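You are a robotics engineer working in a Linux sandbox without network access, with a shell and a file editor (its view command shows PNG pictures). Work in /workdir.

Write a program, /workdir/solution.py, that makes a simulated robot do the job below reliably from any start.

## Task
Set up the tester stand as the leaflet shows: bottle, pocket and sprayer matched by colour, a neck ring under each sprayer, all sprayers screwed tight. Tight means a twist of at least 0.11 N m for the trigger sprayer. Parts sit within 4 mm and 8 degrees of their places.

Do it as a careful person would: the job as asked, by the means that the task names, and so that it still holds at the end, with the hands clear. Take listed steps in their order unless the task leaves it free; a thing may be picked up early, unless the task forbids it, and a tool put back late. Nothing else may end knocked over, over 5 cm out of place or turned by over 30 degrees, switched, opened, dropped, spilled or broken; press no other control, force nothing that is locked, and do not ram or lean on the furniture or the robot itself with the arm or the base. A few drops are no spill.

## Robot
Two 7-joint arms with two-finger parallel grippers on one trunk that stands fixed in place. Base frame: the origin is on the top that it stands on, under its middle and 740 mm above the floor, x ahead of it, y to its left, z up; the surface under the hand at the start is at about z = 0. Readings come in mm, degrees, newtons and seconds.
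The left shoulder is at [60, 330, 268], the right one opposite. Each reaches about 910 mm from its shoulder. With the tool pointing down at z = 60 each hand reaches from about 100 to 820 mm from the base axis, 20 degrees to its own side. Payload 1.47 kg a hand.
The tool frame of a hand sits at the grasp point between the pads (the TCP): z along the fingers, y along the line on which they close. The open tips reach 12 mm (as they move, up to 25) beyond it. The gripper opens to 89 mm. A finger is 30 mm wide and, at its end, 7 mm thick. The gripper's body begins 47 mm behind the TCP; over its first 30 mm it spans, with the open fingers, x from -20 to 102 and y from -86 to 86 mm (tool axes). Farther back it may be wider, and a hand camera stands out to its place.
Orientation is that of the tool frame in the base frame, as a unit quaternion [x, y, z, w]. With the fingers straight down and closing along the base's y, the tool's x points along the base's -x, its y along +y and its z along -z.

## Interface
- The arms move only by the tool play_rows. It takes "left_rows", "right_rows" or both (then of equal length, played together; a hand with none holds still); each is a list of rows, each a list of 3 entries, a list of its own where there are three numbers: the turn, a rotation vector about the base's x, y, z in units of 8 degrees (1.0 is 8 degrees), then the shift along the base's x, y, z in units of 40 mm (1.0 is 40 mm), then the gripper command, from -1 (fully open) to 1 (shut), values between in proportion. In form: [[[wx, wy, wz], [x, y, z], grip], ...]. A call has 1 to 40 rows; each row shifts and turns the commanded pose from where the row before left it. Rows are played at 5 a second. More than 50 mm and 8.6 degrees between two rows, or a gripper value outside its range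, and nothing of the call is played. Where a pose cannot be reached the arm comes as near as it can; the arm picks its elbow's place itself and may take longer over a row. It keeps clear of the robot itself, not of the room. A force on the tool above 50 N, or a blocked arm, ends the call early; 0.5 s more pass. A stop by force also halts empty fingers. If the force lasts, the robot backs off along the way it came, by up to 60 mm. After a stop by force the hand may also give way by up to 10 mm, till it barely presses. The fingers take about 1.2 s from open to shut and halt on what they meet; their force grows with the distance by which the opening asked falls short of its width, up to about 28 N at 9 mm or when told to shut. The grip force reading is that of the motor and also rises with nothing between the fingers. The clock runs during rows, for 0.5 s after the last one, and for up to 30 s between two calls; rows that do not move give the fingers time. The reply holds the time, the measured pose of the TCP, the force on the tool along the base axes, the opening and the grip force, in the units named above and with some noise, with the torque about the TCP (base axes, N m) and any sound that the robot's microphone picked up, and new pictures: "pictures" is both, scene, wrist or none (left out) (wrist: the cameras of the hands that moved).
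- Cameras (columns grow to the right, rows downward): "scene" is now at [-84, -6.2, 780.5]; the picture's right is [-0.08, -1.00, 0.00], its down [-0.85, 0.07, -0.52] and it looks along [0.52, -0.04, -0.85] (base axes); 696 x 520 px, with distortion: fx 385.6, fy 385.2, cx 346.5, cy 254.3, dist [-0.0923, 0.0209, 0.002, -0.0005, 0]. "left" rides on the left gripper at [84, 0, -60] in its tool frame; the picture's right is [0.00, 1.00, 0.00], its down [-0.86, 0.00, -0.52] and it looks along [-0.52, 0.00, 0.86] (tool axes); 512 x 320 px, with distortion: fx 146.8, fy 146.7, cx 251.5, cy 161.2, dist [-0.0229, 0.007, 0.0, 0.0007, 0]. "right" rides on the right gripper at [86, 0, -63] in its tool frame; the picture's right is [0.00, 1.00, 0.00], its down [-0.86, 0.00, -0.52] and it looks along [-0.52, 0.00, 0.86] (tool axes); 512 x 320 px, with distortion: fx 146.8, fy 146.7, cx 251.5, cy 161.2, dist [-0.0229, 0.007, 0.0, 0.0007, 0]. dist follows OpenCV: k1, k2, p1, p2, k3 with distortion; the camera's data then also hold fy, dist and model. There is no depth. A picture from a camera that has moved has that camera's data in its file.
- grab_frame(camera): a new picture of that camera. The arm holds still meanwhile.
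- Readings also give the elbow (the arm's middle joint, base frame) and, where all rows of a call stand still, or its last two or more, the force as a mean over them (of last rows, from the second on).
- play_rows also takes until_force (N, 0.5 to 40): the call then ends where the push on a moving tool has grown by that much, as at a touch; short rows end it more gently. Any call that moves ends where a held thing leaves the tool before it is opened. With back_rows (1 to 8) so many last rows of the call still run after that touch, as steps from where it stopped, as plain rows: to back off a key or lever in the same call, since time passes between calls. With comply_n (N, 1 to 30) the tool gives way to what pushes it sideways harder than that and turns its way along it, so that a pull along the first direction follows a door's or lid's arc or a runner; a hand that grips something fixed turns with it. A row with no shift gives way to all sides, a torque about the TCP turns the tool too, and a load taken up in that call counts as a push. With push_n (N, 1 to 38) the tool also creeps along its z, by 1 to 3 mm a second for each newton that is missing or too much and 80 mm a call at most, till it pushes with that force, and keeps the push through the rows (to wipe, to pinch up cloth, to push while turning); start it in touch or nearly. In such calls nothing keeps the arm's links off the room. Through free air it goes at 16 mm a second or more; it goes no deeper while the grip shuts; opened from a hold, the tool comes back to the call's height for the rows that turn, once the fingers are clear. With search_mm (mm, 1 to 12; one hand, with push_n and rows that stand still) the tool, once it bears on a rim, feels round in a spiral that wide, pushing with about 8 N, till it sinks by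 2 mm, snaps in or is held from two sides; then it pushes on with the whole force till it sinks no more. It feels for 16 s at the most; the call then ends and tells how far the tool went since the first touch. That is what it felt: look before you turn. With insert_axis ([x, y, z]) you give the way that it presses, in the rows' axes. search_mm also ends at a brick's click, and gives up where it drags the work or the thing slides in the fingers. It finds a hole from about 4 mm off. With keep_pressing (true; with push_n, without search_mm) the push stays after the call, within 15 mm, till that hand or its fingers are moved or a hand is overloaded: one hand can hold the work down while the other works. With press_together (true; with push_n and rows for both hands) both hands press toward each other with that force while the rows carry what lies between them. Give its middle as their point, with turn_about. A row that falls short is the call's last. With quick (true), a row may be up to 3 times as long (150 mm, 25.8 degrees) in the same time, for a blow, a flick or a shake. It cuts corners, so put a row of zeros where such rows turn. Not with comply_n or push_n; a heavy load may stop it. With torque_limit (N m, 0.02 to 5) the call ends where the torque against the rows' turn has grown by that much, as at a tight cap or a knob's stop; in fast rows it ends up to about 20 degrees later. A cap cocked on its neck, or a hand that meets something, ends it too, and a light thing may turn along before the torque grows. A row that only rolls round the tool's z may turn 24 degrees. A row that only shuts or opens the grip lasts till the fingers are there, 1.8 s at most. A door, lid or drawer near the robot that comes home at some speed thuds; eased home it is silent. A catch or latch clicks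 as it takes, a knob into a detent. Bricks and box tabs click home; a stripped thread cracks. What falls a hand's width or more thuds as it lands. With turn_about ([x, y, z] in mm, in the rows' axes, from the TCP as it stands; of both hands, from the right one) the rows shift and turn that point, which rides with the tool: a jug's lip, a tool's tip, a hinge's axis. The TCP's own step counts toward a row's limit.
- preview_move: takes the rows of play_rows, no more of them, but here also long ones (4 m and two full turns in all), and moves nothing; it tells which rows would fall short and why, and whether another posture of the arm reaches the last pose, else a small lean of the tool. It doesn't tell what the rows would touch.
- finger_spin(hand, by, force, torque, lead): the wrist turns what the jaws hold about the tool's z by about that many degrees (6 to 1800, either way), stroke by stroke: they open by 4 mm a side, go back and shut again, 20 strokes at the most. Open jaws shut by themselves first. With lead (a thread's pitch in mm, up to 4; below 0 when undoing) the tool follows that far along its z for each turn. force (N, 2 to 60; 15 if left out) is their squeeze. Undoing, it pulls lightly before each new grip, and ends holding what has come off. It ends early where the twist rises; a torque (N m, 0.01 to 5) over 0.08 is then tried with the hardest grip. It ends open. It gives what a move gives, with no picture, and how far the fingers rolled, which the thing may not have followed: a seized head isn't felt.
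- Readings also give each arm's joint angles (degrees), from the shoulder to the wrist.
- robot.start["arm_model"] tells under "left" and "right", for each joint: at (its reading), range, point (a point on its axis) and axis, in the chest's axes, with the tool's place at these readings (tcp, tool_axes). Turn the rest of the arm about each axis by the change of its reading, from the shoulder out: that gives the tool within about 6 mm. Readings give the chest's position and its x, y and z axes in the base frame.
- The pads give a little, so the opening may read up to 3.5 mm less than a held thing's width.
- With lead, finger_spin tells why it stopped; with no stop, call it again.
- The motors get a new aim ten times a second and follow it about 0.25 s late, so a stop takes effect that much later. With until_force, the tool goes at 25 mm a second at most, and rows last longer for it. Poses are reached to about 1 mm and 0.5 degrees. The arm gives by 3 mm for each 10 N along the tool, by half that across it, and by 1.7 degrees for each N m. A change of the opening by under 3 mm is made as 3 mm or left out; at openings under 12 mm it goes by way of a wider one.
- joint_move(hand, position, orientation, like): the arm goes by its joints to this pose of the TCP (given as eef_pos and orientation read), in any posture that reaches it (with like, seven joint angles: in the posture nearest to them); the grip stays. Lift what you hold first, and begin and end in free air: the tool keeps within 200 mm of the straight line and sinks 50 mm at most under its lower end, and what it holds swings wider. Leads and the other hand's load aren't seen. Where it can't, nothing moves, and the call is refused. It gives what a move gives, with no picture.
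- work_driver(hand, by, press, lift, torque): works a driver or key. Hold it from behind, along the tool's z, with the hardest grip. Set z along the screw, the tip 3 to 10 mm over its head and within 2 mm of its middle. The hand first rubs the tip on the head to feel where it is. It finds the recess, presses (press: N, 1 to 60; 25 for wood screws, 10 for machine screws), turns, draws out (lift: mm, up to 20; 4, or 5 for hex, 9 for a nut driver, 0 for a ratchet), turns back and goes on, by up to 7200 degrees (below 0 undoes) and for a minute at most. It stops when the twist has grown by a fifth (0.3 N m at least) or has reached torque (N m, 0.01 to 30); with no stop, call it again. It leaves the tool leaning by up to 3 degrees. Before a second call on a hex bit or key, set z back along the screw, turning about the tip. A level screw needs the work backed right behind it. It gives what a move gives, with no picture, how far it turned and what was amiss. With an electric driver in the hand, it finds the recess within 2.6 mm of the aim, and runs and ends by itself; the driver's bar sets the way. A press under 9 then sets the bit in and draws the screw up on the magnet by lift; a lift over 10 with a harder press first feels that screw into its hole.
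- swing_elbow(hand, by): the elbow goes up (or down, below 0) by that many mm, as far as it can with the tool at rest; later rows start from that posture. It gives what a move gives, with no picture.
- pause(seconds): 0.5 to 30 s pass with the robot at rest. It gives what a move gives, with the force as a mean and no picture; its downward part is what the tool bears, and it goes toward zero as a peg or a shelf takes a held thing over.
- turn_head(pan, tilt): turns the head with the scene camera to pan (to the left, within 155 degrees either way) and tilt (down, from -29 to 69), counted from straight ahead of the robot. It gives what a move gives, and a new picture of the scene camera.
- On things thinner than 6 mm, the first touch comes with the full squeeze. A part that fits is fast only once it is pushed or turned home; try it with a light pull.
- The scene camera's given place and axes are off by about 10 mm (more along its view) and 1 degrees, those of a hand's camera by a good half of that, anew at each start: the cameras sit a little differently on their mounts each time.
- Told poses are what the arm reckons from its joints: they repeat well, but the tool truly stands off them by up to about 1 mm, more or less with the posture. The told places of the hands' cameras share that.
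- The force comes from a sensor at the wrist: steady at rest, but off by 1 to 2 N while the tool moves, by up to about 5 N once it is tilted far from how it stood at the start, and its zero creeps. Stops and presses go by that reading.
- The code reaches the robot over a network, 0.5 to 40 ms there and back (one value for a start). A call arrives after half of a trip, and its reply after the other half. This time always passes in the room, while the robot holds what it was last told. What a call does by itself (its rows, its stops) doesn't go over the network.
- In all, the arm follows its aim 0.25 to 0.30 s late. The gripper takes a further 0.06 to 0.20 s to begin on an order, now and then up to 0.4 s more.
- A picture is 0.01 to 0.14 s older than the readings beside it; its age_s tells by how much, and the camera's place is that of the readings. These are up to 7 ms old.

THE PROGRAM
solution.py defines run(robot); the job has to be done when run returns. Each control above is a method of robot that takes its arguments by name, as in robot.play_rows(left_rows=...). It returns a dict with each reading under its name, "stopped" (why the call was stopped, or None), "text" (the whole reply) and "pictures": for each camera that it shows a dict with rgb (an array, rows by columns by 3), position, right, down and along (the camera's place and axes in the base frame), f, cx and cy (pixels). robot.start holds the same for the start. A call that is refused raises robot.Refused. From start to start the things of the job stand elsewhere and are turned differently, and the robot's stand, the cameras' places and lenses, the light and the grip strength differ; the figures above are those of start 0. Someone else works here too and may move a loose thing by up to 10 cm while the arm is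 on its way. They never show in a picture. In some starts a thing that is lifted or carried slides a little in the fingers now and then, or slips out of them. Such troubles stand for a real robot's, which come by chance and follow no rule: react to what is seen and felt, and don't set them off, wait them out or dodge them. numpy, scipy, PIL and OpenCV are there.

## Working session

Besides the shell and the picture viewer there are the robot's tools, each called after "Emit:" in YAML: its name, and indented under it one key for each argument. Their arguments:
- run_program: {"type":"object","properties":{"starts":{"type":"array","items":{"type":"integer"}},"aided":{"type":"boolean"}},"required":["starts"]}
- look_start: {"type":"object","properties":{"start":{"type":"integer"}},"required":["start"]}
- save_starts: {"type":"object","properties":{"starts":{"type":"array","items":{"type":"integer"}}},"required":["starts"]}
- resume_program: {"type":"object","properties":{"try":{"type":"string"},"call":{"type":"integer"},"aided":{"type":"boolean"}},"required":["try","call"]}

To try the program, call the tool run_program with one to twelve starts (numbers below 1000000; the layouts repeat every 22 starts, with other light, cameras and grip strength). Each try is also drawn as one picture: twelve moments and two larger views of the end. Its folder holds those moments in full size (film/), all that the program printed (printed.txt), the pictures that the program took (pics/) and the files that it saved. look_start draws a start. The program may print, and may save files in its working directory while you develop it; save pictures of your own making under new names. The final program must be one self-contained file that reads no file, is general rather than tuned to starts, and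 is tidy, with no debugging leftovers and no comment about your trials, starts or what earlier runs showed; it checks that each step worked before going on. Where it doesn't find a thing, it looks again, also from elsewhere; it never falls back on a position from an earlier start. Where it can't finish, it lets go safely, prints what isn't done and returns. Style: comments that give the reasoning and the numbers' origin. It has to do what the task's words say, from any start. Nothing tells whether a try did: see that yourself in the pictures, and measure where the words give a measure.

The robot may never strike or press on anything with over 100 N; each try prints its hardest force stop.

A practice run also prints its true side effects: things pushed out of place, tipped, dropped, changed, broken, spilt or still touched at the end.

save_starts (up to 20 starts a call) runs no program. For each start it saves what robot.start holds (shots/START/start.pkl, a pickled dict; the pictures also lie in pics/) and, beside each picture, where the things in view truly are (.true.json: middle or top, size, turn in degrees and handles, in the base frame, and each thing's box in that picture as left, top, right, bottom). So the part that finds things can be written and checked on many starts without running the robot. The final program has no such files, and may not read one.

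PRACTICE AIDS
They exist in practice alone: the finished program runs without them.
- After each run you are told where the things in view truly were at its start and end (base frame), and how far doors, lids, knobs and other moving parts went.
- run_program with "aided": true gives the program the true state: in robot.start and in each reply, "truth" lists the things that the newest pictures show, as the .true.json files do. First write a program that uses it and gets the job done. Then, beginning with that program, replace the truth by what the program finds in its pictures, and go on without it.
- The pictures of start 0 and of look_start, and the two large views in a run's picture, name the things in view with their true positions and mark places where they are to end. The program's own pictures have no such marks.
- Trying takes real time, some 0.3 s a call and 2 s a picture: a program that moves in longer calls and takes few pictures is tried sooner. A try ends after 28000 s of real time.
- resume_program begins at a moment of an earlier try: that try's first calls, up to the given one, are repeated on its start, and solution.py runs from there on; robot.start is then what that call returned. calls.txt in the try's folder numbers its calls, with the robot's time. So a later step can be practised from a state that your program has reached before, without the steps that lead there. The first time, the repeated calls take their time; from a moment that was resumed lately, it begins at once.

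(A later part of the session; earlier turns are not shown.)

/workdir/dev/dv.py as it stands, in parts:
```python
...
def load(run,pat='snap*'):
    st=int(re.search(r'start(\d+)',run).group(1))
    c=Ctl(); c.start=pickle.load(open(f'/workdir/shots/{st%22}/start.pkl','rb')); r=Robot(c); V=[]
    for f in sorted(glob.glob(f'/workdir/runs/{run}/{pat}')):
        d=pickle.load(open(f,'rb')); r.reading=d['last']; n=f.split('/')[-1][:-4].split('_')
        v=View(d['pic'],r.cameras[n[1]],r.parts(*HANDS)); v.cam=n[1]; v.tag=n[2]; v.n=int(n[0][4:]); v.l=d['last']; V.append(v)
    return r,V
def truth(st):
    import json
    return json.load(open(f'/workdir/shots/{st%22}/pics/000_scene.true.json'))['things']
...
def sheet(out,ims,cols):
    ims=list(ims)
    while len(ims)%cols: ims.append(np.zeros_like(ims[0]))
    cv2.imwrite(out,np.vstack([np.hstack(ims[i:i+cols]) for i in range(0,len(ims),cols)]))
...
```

```bash
cd /workdir/dev; cat dv.py x1.py t3.py show.py
```

```text
# dev helpers for the final modules
from s5_motion import *
from s2_shapes import *
import pickle,glob,time,re
np.set_printoptions(precision=1,suppress=True,linewidth=160)
class Ctl:
    class Refused(Exception): pass
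def load(run,pat='snap*'):
    st=int(re.search(r'start(\d+)',run).group(1))
    c=Ctl(); c.start=pickle.load(open(f'/workdir/shots/{st%22}/start.pkl','rb')); r=Robot(c); V=[]
    for f in sorted(glob.glob(f'/workdir/runs/{run}/{pat}')):
        d=pickle.load(open(f,'rb')); r.reading=d['last']; n=f.split('/')[-1][:-4].split('_')
        v=View(d['pic'],r.cameras[n[1]],r.parts(*HANDS)); v.cam=n[1]; v.tag=n[2]; v.n=int(n[0][4:]); v.l=d['last']; V.append(v)
    return r,V
def truth(st):
    import json
    return json.load(open(f'/workdir/shots/{st%22}/pics/000_scene.true.json'))['things']
def tile(v,th,ot=(),size=400,pad=8,whole=False):
    ot=list(ot); o=[v.outline(t,ot+th[:i]+th[i+1:]) for i,t in enumerate(th)]
    uv=np.vstack([a[1] for a in o]); nr=np.vstack([a[2] for a in o]); ex=np.vstack([a[3] for a in o])
    off,w=v.find_edges(uv,nr,ex,1.5) if len(uv) else (np.zeros(0),np.zeros(0))
    box=uv if len(uv)>3 else np.clip(v.project(th[0].points()),0,v.size)
    c=(box.min(0)+box.max(0))/2; h=(box.max(0)-box.min(0)).max()/2+pad; H=size
    if whole: c=v.size/2; h=v.size[0]/2; H=int(size*320/512)
    k=size/2/h*(1 if v.size[0]>600 else -1); m=np.array([size,H])/2
    im=cv2.warpAffine(np.clip(v.image[:,:,::-1]*190,0,255).astype(np.uint8),np.array([[k,0,m[0]-k*c[0]],[0,k,m[1]-k*c[1]]]),(size,H),flags=cv2.INTER_CUBIC)
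    for p,g in zip(m+k*(uv-c),(w>0.4)&(np.abs(off)<0.9)): cv2.circle(im,(int(p[0]*16),int(p[1]*16)),12 if abs(k)<3 else 18,(255,0,255) if g else (255,255,0),-1,cv2.LINE_AA,4)
    cv2.putText(im,f'{getattr(v,"n","")} {th[0].name}',(3,12),0,0.4,(0,0,255),1)
    return im
def sheet(out,ims,cols):
    ims=list(ims)
    while len(ims)%cols: ims.append(np.zeros_like(ims[0]))
    cv2.imwrite(out,np.vstack([np.hstack(ims[i:i+cols]) for i in range(0,len(ims),cols)]))
def err(c): return np.r_[c.error[:3,3],rotvec(c.error)*10]
def run(api):
    r=Robot(api)
    def go(h,goal):
        o='left' if h=='right' else 'right'
        sp=Space(r.arms[h],r.parts(o)+[Thing('leaflet',Shape(('white',block(150,900,0,265,660,600))),shift())])
        way=sp.route(r.joints(h),goal,WIDE)
        if way is None: DEBUG.log('no way',h,goal[:3,3]); return False
        r.travel(h,way); 
        if np.abs(r.joints(h)-way.joints).max()>4 or apart(r.pose(h),goal)>2: DEBUG.log(h,r.reading['time'],r.pose(h)[:3,3]-goal[:3,3],r.joints(h)-way.joints)
        return True
    def park(h): go(h,r.arms[h].tool(r.arms[h].parked))
    for h in HANDS: r.go(h,raised(r.pose(h),max(0,380-r.pose(h)[2,3])))
    for h in HANDS: park(h)
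    DEBUG.tag='park'; v=r.view('scene')
    m=(v.image[...,2]>v.image[...,0]*1.08)&(v.image.sum(2)<1.7)&(v.image.sum(2)>0.6)&(v.image[...,2]<v.image[...,0]*1.5)
    g=np.stack(np.meshgrid(np.arange(250,460,10.),np.arange(-150,320,10.),[10.]),-1)[:,:,0]
    uv=v.project(g).astype(np.float32)
    sc=cv2.remap(cv2.blur(m.astype(np.float32),(80,70)),uv,None,cv2.INTER_LINEAR)
    c=g.reshape(-1,3)[sc.argmax()]*(1,1,0); DEBUG.log('stand',c)
    for h in HANDS:
        s=r.arms[h].side
        for tag,dx,dy,az,el,d in (('survey',0,330,-90,80,440),('survey',-20,330,90,75,440),('survey',-40,200,180,80,440),('survey',0,0,-90,70,400),('survey',0,0,90,70,400),('close',0,0,180,60,250),('close',0,0,10,75,250)):
            DEBUG.tag=tag
            if go(h,viewpoint(c+(dx,s*dy,0),d,az*s,el)): r.view(h)
        park(h)
from dv import *
ST={0:(400,-50),2:(400,50),4:(400,250),6:(350,100),9:(400,250),11:(300,-100),12:(400,250),15:(350,-100)}
out={}
for st,c in ST.items():
    t=time.time(); r,V=load(f'012_start{st}'); t1=time.time()
    stand=Thing('stand',stand_shape(),shift(c[0]+5,c[1]-5,0))
    W=[v for v in V if v.cam!='scene']; cams=[r.cameras[h] for h in HANDS]
    fit([v for v in W if v.tag=='survey'],[stand],[],STANDING,(10,8,6,4,3,2,1.5),cameras=cams)
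    print(st,'far ',stand.pose[:2,3],round(heading(stand.pose),2),err(cams[0]),err(cams[1]),round(t1-t,1),round(time.time()-t1,1))
    fit(W,[stand],[],STANDING,(4,3,2,1.5,1.5),cameras=cams)
    print(st,'all ',stand.pose[:2,3],round(heading(stand.pose),2),err(cams[0]),err(cams[1]),np.array([match([v],stand,[])[0]*10 for v in W]))
    out[st]=(stand.pose,{k:c.error for k,c in r.cameras.items()})
pickle.dump(out,open('cal012.pkl','wb'))
import sys,pickle,cv2,numpy as np,glob
# usage: show.py out scale cols crop(x0,y0,x1,y1|-) rot files...
out,sc,cols,crop,rot=sys.argv[1],float(sys.argv[2]),int(sys.argv[3]),sys.argv[4],int(sys.argv[5])
ims=[]
for f in sys.argv[6:]:
    if f.endswith('.pkl'): im=pickle.load(open(f,'rb'))['pic']['rgb'][:,:,::-1]
    else: im=cv2.imread(f)
    if crop!='-':
        x0,y0,x1,y1=map(int,crop.split(',')); im=im[y0:y1,x0:x1]
    if rot: im=im[::-1,::-1]
    g=np.clip(230/np.percentile(im,99.5),1,2.5)
    im=cv2.resize(np.clip(im*g,0,255).astype(np.uint8),None,fx=sc,fy=sc,interpolation=cv2.INTER_CUBIC)
    cv2.putText(im,f.split('/')[-1][:24],(3,14),0,0.45,(0,255,255),1)
    ims.append(im)
H=max(i.shape[0] for i in ims);W=max(i.shape[1] for i in ims)
ims=[cv2.copyMakeBorder(i,0,H-i.shape[0],0,W-i.shape[1],0) for i in ims]
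while len(ims)%cols: ims.append(np.zeros_like(ims[0]))
cv2.imwrite(out,np.vstack([np.hstack(ims[i:i+cols]) for i in range(0,len(ims),cols)]))
```

View /workdir/start0/pics/000_scene.png

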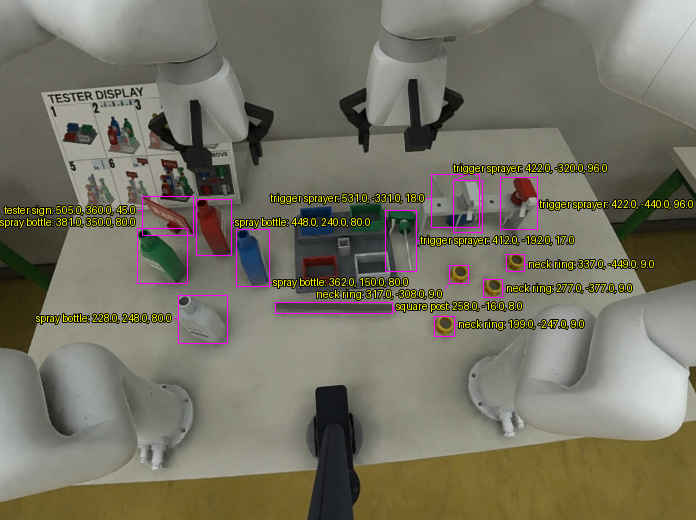

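```bash
cd /workdir/dev; cat > l1.py <<'E'
from dv import *
for st in range(22):
    T=truth(st); d=collections.defaultdict(list)
    for t in T:
        p=t.get('middle') or t.get('top'); d[t['name'].split()[-1]].append('%d,%d'%tuple(p[:2])+(',%d'%p[2] if 'sprayer' in t['name'] else ''))
    print(st,' | '.join(k[:3]+' '+' '.join(v) for k,v in d.items()))
print(T[0]); print([t for t in T if 'sprayer' in t['name']])
E
python l1.py
```

```text
Traceback (most recent call last):
  File "/workdir/dev/l1.py", line 5, in <module>
    p=t.get('middle') or t.get('top'); d[t['name'].split()[-1]].append('%d,%d'%tuple(p[:2])+(',%d'%p[2] if 'sprayer' in t['name'] else ''))
                                                                                     ~^^^^
TypeError: 'NoneType' object is not subscriptable
```

```bash
cd /workdir/dev; python show.py /tmp/a.png 0.7 4 - 0 ../runs/012_start*/snap000*
```

```text
(no output)
```

View /tmp/a.png

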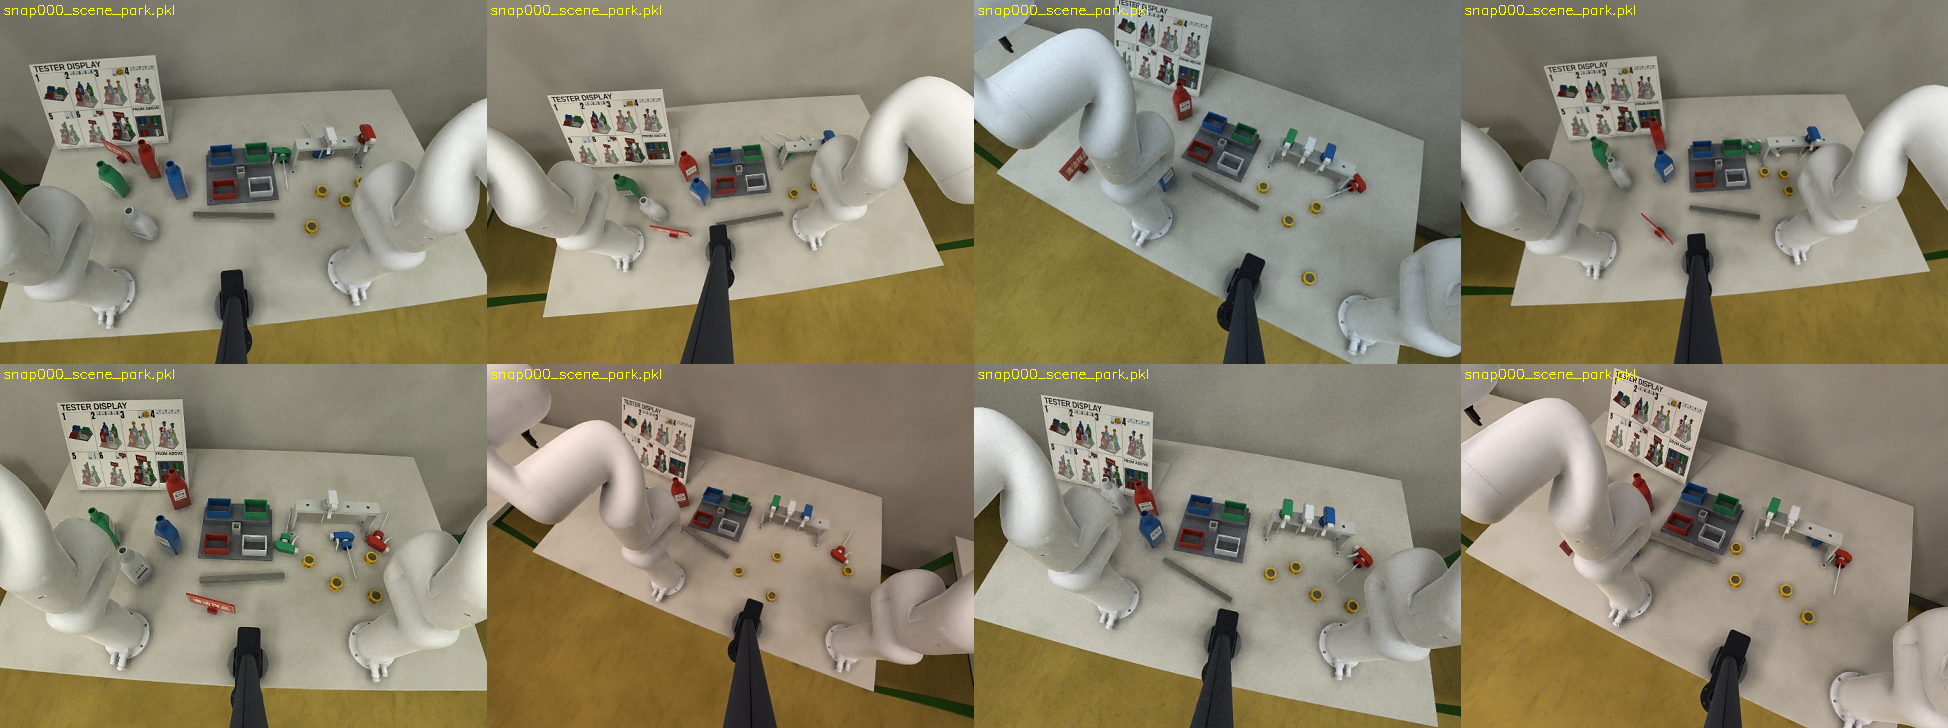

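```bash
cd /workdir/dev; python -c "
from dv import *
T=truth(0)
for t in T: print(t)
r,V=load('012_start0','snap00[01]*')
print(V[1].l.keys()); print(V[1].l.get('truth'))
" | cut -c1-420 | head -30
```

```text
{'name': 'spray bottle', 'centre': [362.0, 150.0, 80.0], 'size': [64.0, 44.0, 160.0], 'yaw': 9.0, 'tilt': 0, 'foot_top_z': [0.0, 160.0], 'box': [236, 229, 269, 286]}
{'name': 'neck ring', 'centre': [199.0, -247.0, 9.0], 'size': [41.0, 39.0, 18.0], 'yaw': -180.0, 'tilt': 0, 'foot_top_z': [0.0, 18.0], 'box': [434, 316, 454, 336]}
{'name': 'spray bottle', 'centre': [381.0, 350.0, 80.0], 'size': [64.0, 44.0, 160.0], 'yaw': -119.0, 'tilt': 0, 'foot_top_z': [0.0, 160.0], 'box': [137, 228, 187, 283]}
{'name': 'neck ring', 'centre': [317.0, -308.0, 9.0], 'size': [41.0, 39.0, 18.0], 'yaw': -59.0, 'tilt': 0, 'foot_top_z': [0.0, 18.0], 'box': [449, 265, 468, 283]}
{'name': 'spray bottle', 'centre': [448.0, 240.0, 80.0], 'size': [64.0, 44.0, 160.0], 'yaw': -176.0, 'tilt': 0, 'foot_top_z': [0.0, 160.0], 'box': [196, 199, 231, 255]}
{'name': 'neck ring', 'centre': [277.0, -377.0, 9.0], 'size': [41.0, 39.0, 18.0], 'yaw': -93.0, 'tilt': 0, 'foot_top_z': [0.0, 18.0], 'box': [483, 279, 502, 297]}
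{'name': 'spray bottle', 'centre': [228.0, 248.0, 80.0], 'size': [64.0, 44.0, 160.0], 'yaw': -109.0, 'tilt': 0, 'foot_top_z': [0.0, 160.0], 'box': [178, 295, 227, 343]}
{'name': 'neck ring', 'centre': [337.0, -449.0, 9.0], 'size': [41.0, 39.0, 18.0], 'yaw': 16.0, 'tilt': 0, 'foot_top_z': [0.0, 18.0], 'box': [506, 254, 524, 271]}
{'name': 'square post', 'centre': [258.0, -16.0, 8.0], 'size': [16.0, 16.0, 250.0], 'yaw': -104.0, 'tilt': 90, 'foot_top_z': [0.0, 16.0], 'box': [275, 302, 392, 313]}
{'name': 'tester sign', 'centre': [505.0, 360.0, 45.0], 'size': [130.0, 25.0, 89.0], 'yaw': -123.0, 'tilt': 0, 'foot_top_z': [0.0, 89.0], 'box': [142, 196, 193, 235]}
{'name': 'trigger sprayer', 'centre': [531.0, -331.0, 18.0], 'size': [31.0, 78.0, 163.0], 'yaw': -164.0, 'tilt': 94, 'foot_top_z': [-2.0, 39.0], 'box': [431, 174, 479, 227]}
{'name': 'trigger sprayer', 'centre': [412.0, -192.0, 17.0], 'size': [31.0, 78.0, 163.0], 'yaw': 88.0, 'tilt': 90, 'foot_top_z': [1.0, 33.0], 'box': [385, 210, 416, 271]}
{'name': 'trigger sprayer', 'centre': [422.0, -440.0, 96.0], 'size': [31.0, 78.0, 163.0], 'yaw': -90.0, 'tilt': 0, 'foot_top_z': [14.0, 177.0], 'box': [500, 177, 537, 229]}
{'name': 'trigger sprayer', 'centre': [422.0, -320.0, 96.0], 'size': [31.0, 78.0, 163.0], 'yaw': -90.0, 'tilt': 0, 'foot_top_z': [14.0, 177.0], 'box': [453, 180, 482, 232]}
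dict_keys(['stopped', 'time', 'left_eef_pos', 'left_orientation', 'left_ft_force', 'left_torque', 'left_grip_width', 'left_grasp_force', 'left_joint angles', 'left_elbow', 'right_eef_pos', 'right_orientation', 'right_ft_force', 'right_torque', 'right_grip_width', 'right_grasp_force', 'right_joint angles', 'right_elbow', 'chest position', 'chest axes', 'head pan, tilt', 'truth'])
[{'name': 'spray bottle', 'centre': [362.0, 150.0, 80.0], 'size': [64.0, 44.0, 160.0], 'yaw': 9.0, 'tilt': 0, 'foot_top_z': [0.0, 160.0]}, {'name': 'neck ring', 'centre': [199.0, -247.0, 9.0], 'size': [41.0, 39.0, 18.0], 'yaw': -180.0, 'tilt': 0, 'foot_top_z': [0.0, 18.0]}, {'name': 'spray bottle', 'centre': [381.0, 350.0, 80.0], 'size': [64.0, 44.0, 160.0], 'yaw': -119.0, 'tilt': 0, 'foot_top_z': [0.0, 160.0]}, {'na
```

```bash
cd /workdir/dev; cat > l1.py <<'E'
from dv import *
import json
for st in range(22):
    T={}
    for c in ('scene','left','right'):
        for t in json.load(open(f'/workdir/shots/{st}/pics/000_{c}.true.json'))['things']: T[t['name'],tuple(t['centre'])]=t
    d=collections.defaultdict(list)
    for t in T.values():
        p=t['centre']; d[t['name'].split()[-1]].append('%d,%d'%tuple(p[:2])+('R' if 'sprayer' in t['name'] and p[2]>50 else ''))
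    print(st,' | '.join(k[:3]+' '+' '.join(v) for k,v in sorted(d.items())))
E
python l1.py
```

```text
0 bot 362,150 381,350 448,240 228,248 | pos 258,-16 | rin 199,-247 317,-308 277,-377 337,-449 | sig 505,360 | spr 531,-331 412,-192 422,-440R 422,-320R
1 bot 309,147 357,445 420,136 329,294 | lea 677,350 | pos 220,15 | rin 338,-225 331,-306 269,-378 299,-489 | sig 85,181 | spr 354,-371 442,-209 410,-527 506,-315
2 bot 339,250 360,452 513,249 238,328 | pos 240,25 | rin 303,-175 233,-251 196,-361 321,-372 | sig 143,102 | spr 323,-293 411,-120 427,-433 422,-220R
3 bot 302,161 415,324 443,159 286,277 | lea 677,302 | pos 229,-108 | rin 338,-193 247,-269 170,-417 268,-458 | sig 196,289 | spr 422,-380R 422,-260R 405,-477 422,-320R
4 bot 312,524 365,616 402,441 252,656 | lea 634,677 | pos 255,269 | rin 181,90 292,-30 133,-52 329,-309 | sig 155,552 | spr 422,-80R 422,40R 443,-289 422,-20R
5 bot 366,196 461,402 502,245 255,297 | lea 670,484 | pos 230,52 | rin 299,-146 130,-89 93,-234 259,-317 | sig 233,406 | spr 409,-307 422,-160R 400,-443 422,-220R
6 bot 276,282 375,336 369,446 | lea 537,550 | pos 167,114 | rin 232,-106 269,-183 192,-252 178,-363 | sig 183,430 | spr 372,-230R 372,-110R 304,-357 372,-170R
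7 bot 273,175 509,337 519,103 402,183 | pos 212,-72 | rin 347,-247 207,-244 335,-392 153,-459 | sig 409,396 | spr 422,-380R 452,-179 422,-440R 422,-320R
8 bot 346,128 399,348 433,155 326,214 | pos 236,-69 | rin 330,-236 248,-284 263,-399 327,-506 | sig 231,356 | spr 422,-380R 423,-184 422,-440R 422,-320R
9 bot 182,412 375,664 371,462 268,472 | lea 651,572 | pos 268,269 | rin 340,106 235,68 267,-82 214,-163 | sig 152,573 | spr 507,-72 422,40R 388,-209 422,-20R
10 bot 316,246 345,468 419,267 449,360 | pos 185,93 | rin 148,-102 132,-172 289,-201 217,-312 | sig 50,187 | spr 372,-280R 557,84 372,-340R 372,-220R
11 bot 209,53 252,314 314,91 160,219 | pos 104,-116 | rin 184,-300 208,-397 228,-473 86,-455 | sig 80,159 | spr 322,-430R 415,-279 409,-554 435,-364
12 bot 450,720 480,453 263,477 | lea 674,662 | pos 249,170 | rin 316,60 241,-54 323,-121 104,-164 | sig 107,651 | spr 422,-80R 422,40R 426,-183 422,-20R
13 bot 386,101 491,324 492,183 306,243 | pos 274,36 | rin 179,-192 299,-310 264,-406 391,-607 | sig 161,12 | spr 422,-380R 422,-260R 422,-440R 422,-320R
14 bot 341,371 386,590 515,331 353,491 | lea 676,530 | pos 210,183 | rin 195,-95 298,-141 105,-169 223,-256 | sig 225,447 | spr 422,-180R 422,-60R 267,-347 422,-120R
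15 bot 331,100 405,333 475,130 312,261 | pos 164,-103 | rin 315,-278 232,-355 302,-353 313,-526 | sig 107,124 | spr 372,-430R 464,-202 404,-471 454,-386
16 bot 352,191 495,407 466,319 239,337 | pos 249,150 | rin 334,-124 320,-236 118,-236 304,-402 | sig 454,470 | spr 422,-280R 422,-160R 409,-358 422,-220R
17 bot 375,456 476,635 489,478 399,540 | lea 659,666 | pos 216,261 | rin 264,74 125,-3 326,-100 221,-148 | sig 103,580 | spr 403,-128 354,93 540,-104 422,-20R
18 bot 384,143 324,435 479,225 311,237 | pos 224,-62 | rin 226,-295 293,-369 176,-424 304,-550 | sig 82,202 | spr 422,-380R 356,-199 422,-440R 422,-320R
19 bot 202,363 365,513 348,335 393,418 | lea 587,550 | pos 169,80 | rin 221,-63 266,-175 111,-99 141,-222 | spr 372,-230R 390,-44 334,-322 372,-170R
20 bot 403,251 350,547 326,266 310,386 | pos 228,60 | rin 234,-126 253,-256 322,-137 146,-267 | sig 494,357 | spr 422,-280R 449,-116 415,-424 422,-220R
21 bot 370,149 395,398 460,136 452,251 | lea 670,237 | pos 236,-106 | rin 332,-212 271,-286 199,-333 197,-457 | sig 172,95 | spr 422,-380R 467,-172 502,-480 508,-354
```

```bash
cd /workdir/dev; ls ../runs/012_start11/ | head -30; python show.py /tmp/a.png 1.25 3 - 1 ../runs/012_start{0,2,4,6,9,11,12,15}/snap00[8]* ../runs/012_start15/snap009*
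```

```text
calls.txt
film
film.png
pics
printed.txt
snap000_scene_park.pkl
snap001_left_survey.pkl
snap002_left_survey.pkl
snap003_left_survey.pkl
snap004_left_survey.pkl
snap005_left_survey.pkl
snap006_left_close.pkl
snap007_left_close.pkl
snap008_right_survey.pkl
snap009_right_survey.pkl
snap010_right_survey.pkl
snap011_right_survey.pkl
snap012_right_survey.pkl
snap013_right_close.pkl
snap014_right_close.pkl
solution.py
```

View /tmp/a.png

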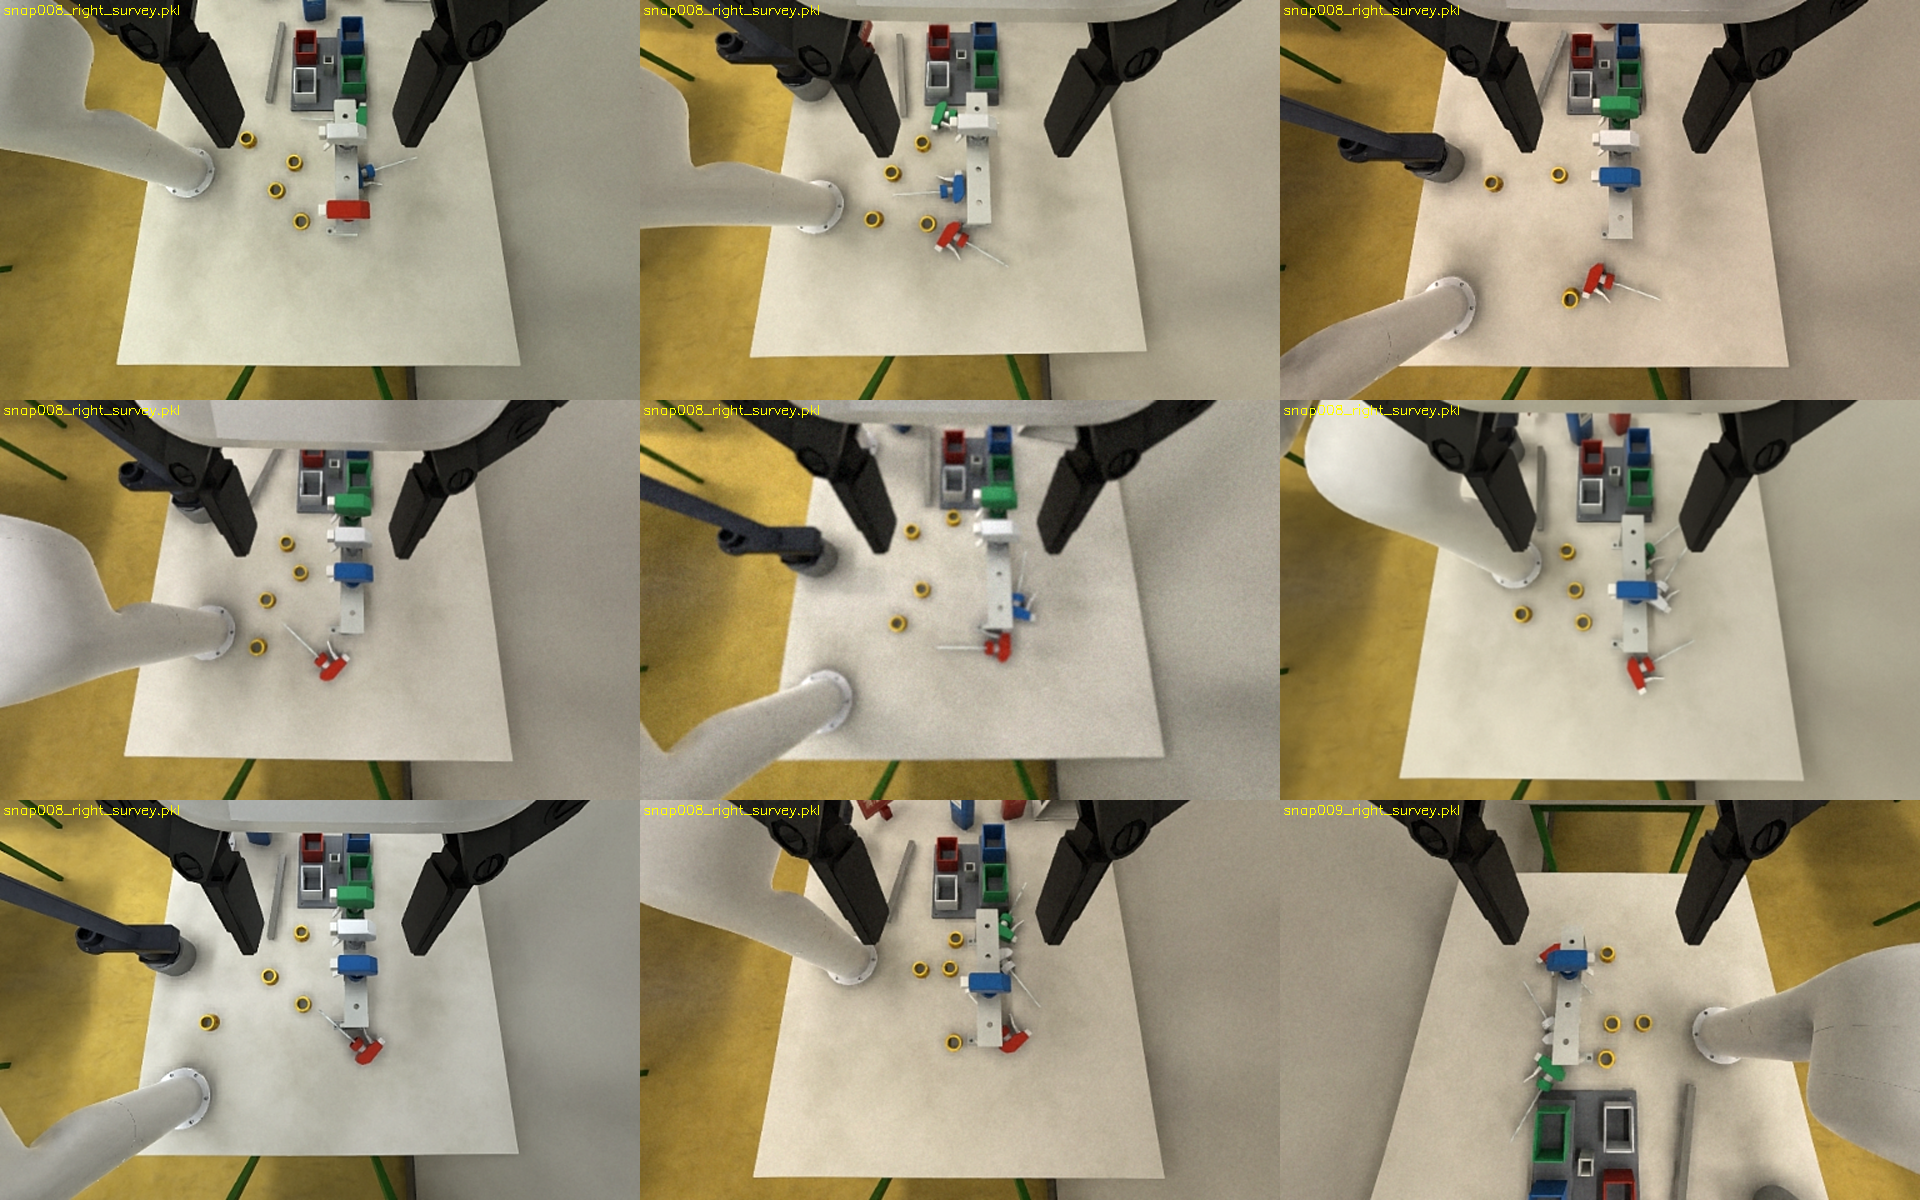

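```bash
cd /workdir/dev; cat > v1.py <<'E'
from dv import *
ims=[]
for st,n in ((11,8),(15,9),(9,8),(0,1),(9,1),(4,2)):
    r,V=load(f'012_start{st}',f'snap{n:03d}*'); v=V[0]
    im=cv2.GaussianBlur(v.image,(0,0),0.7)
    t=(im[...,2]-im[...,0])/im.sum(2)
    b=im.mean(2); bg=cv2.medianBlur(np.clip(b*160,0,255).astype(np.uint8),21)/160
    g=lambda a:cv2.cvtColor(np.clip(a,0,255).astype(np.uint8),cv2.COLOR_GRAY2BGR)
    ims+=[x[::-1,::-1][:260,100:420] for x in (np.clip(v.image[...,::-1]*190,0,255).astype(np.uint8),g(80+t*3500),g(128+(v.image.mean(2)-bg)*600))]
sheet('/tmp/a.png',ims,6)
E
python v1.py
```

```text
(no output)
```

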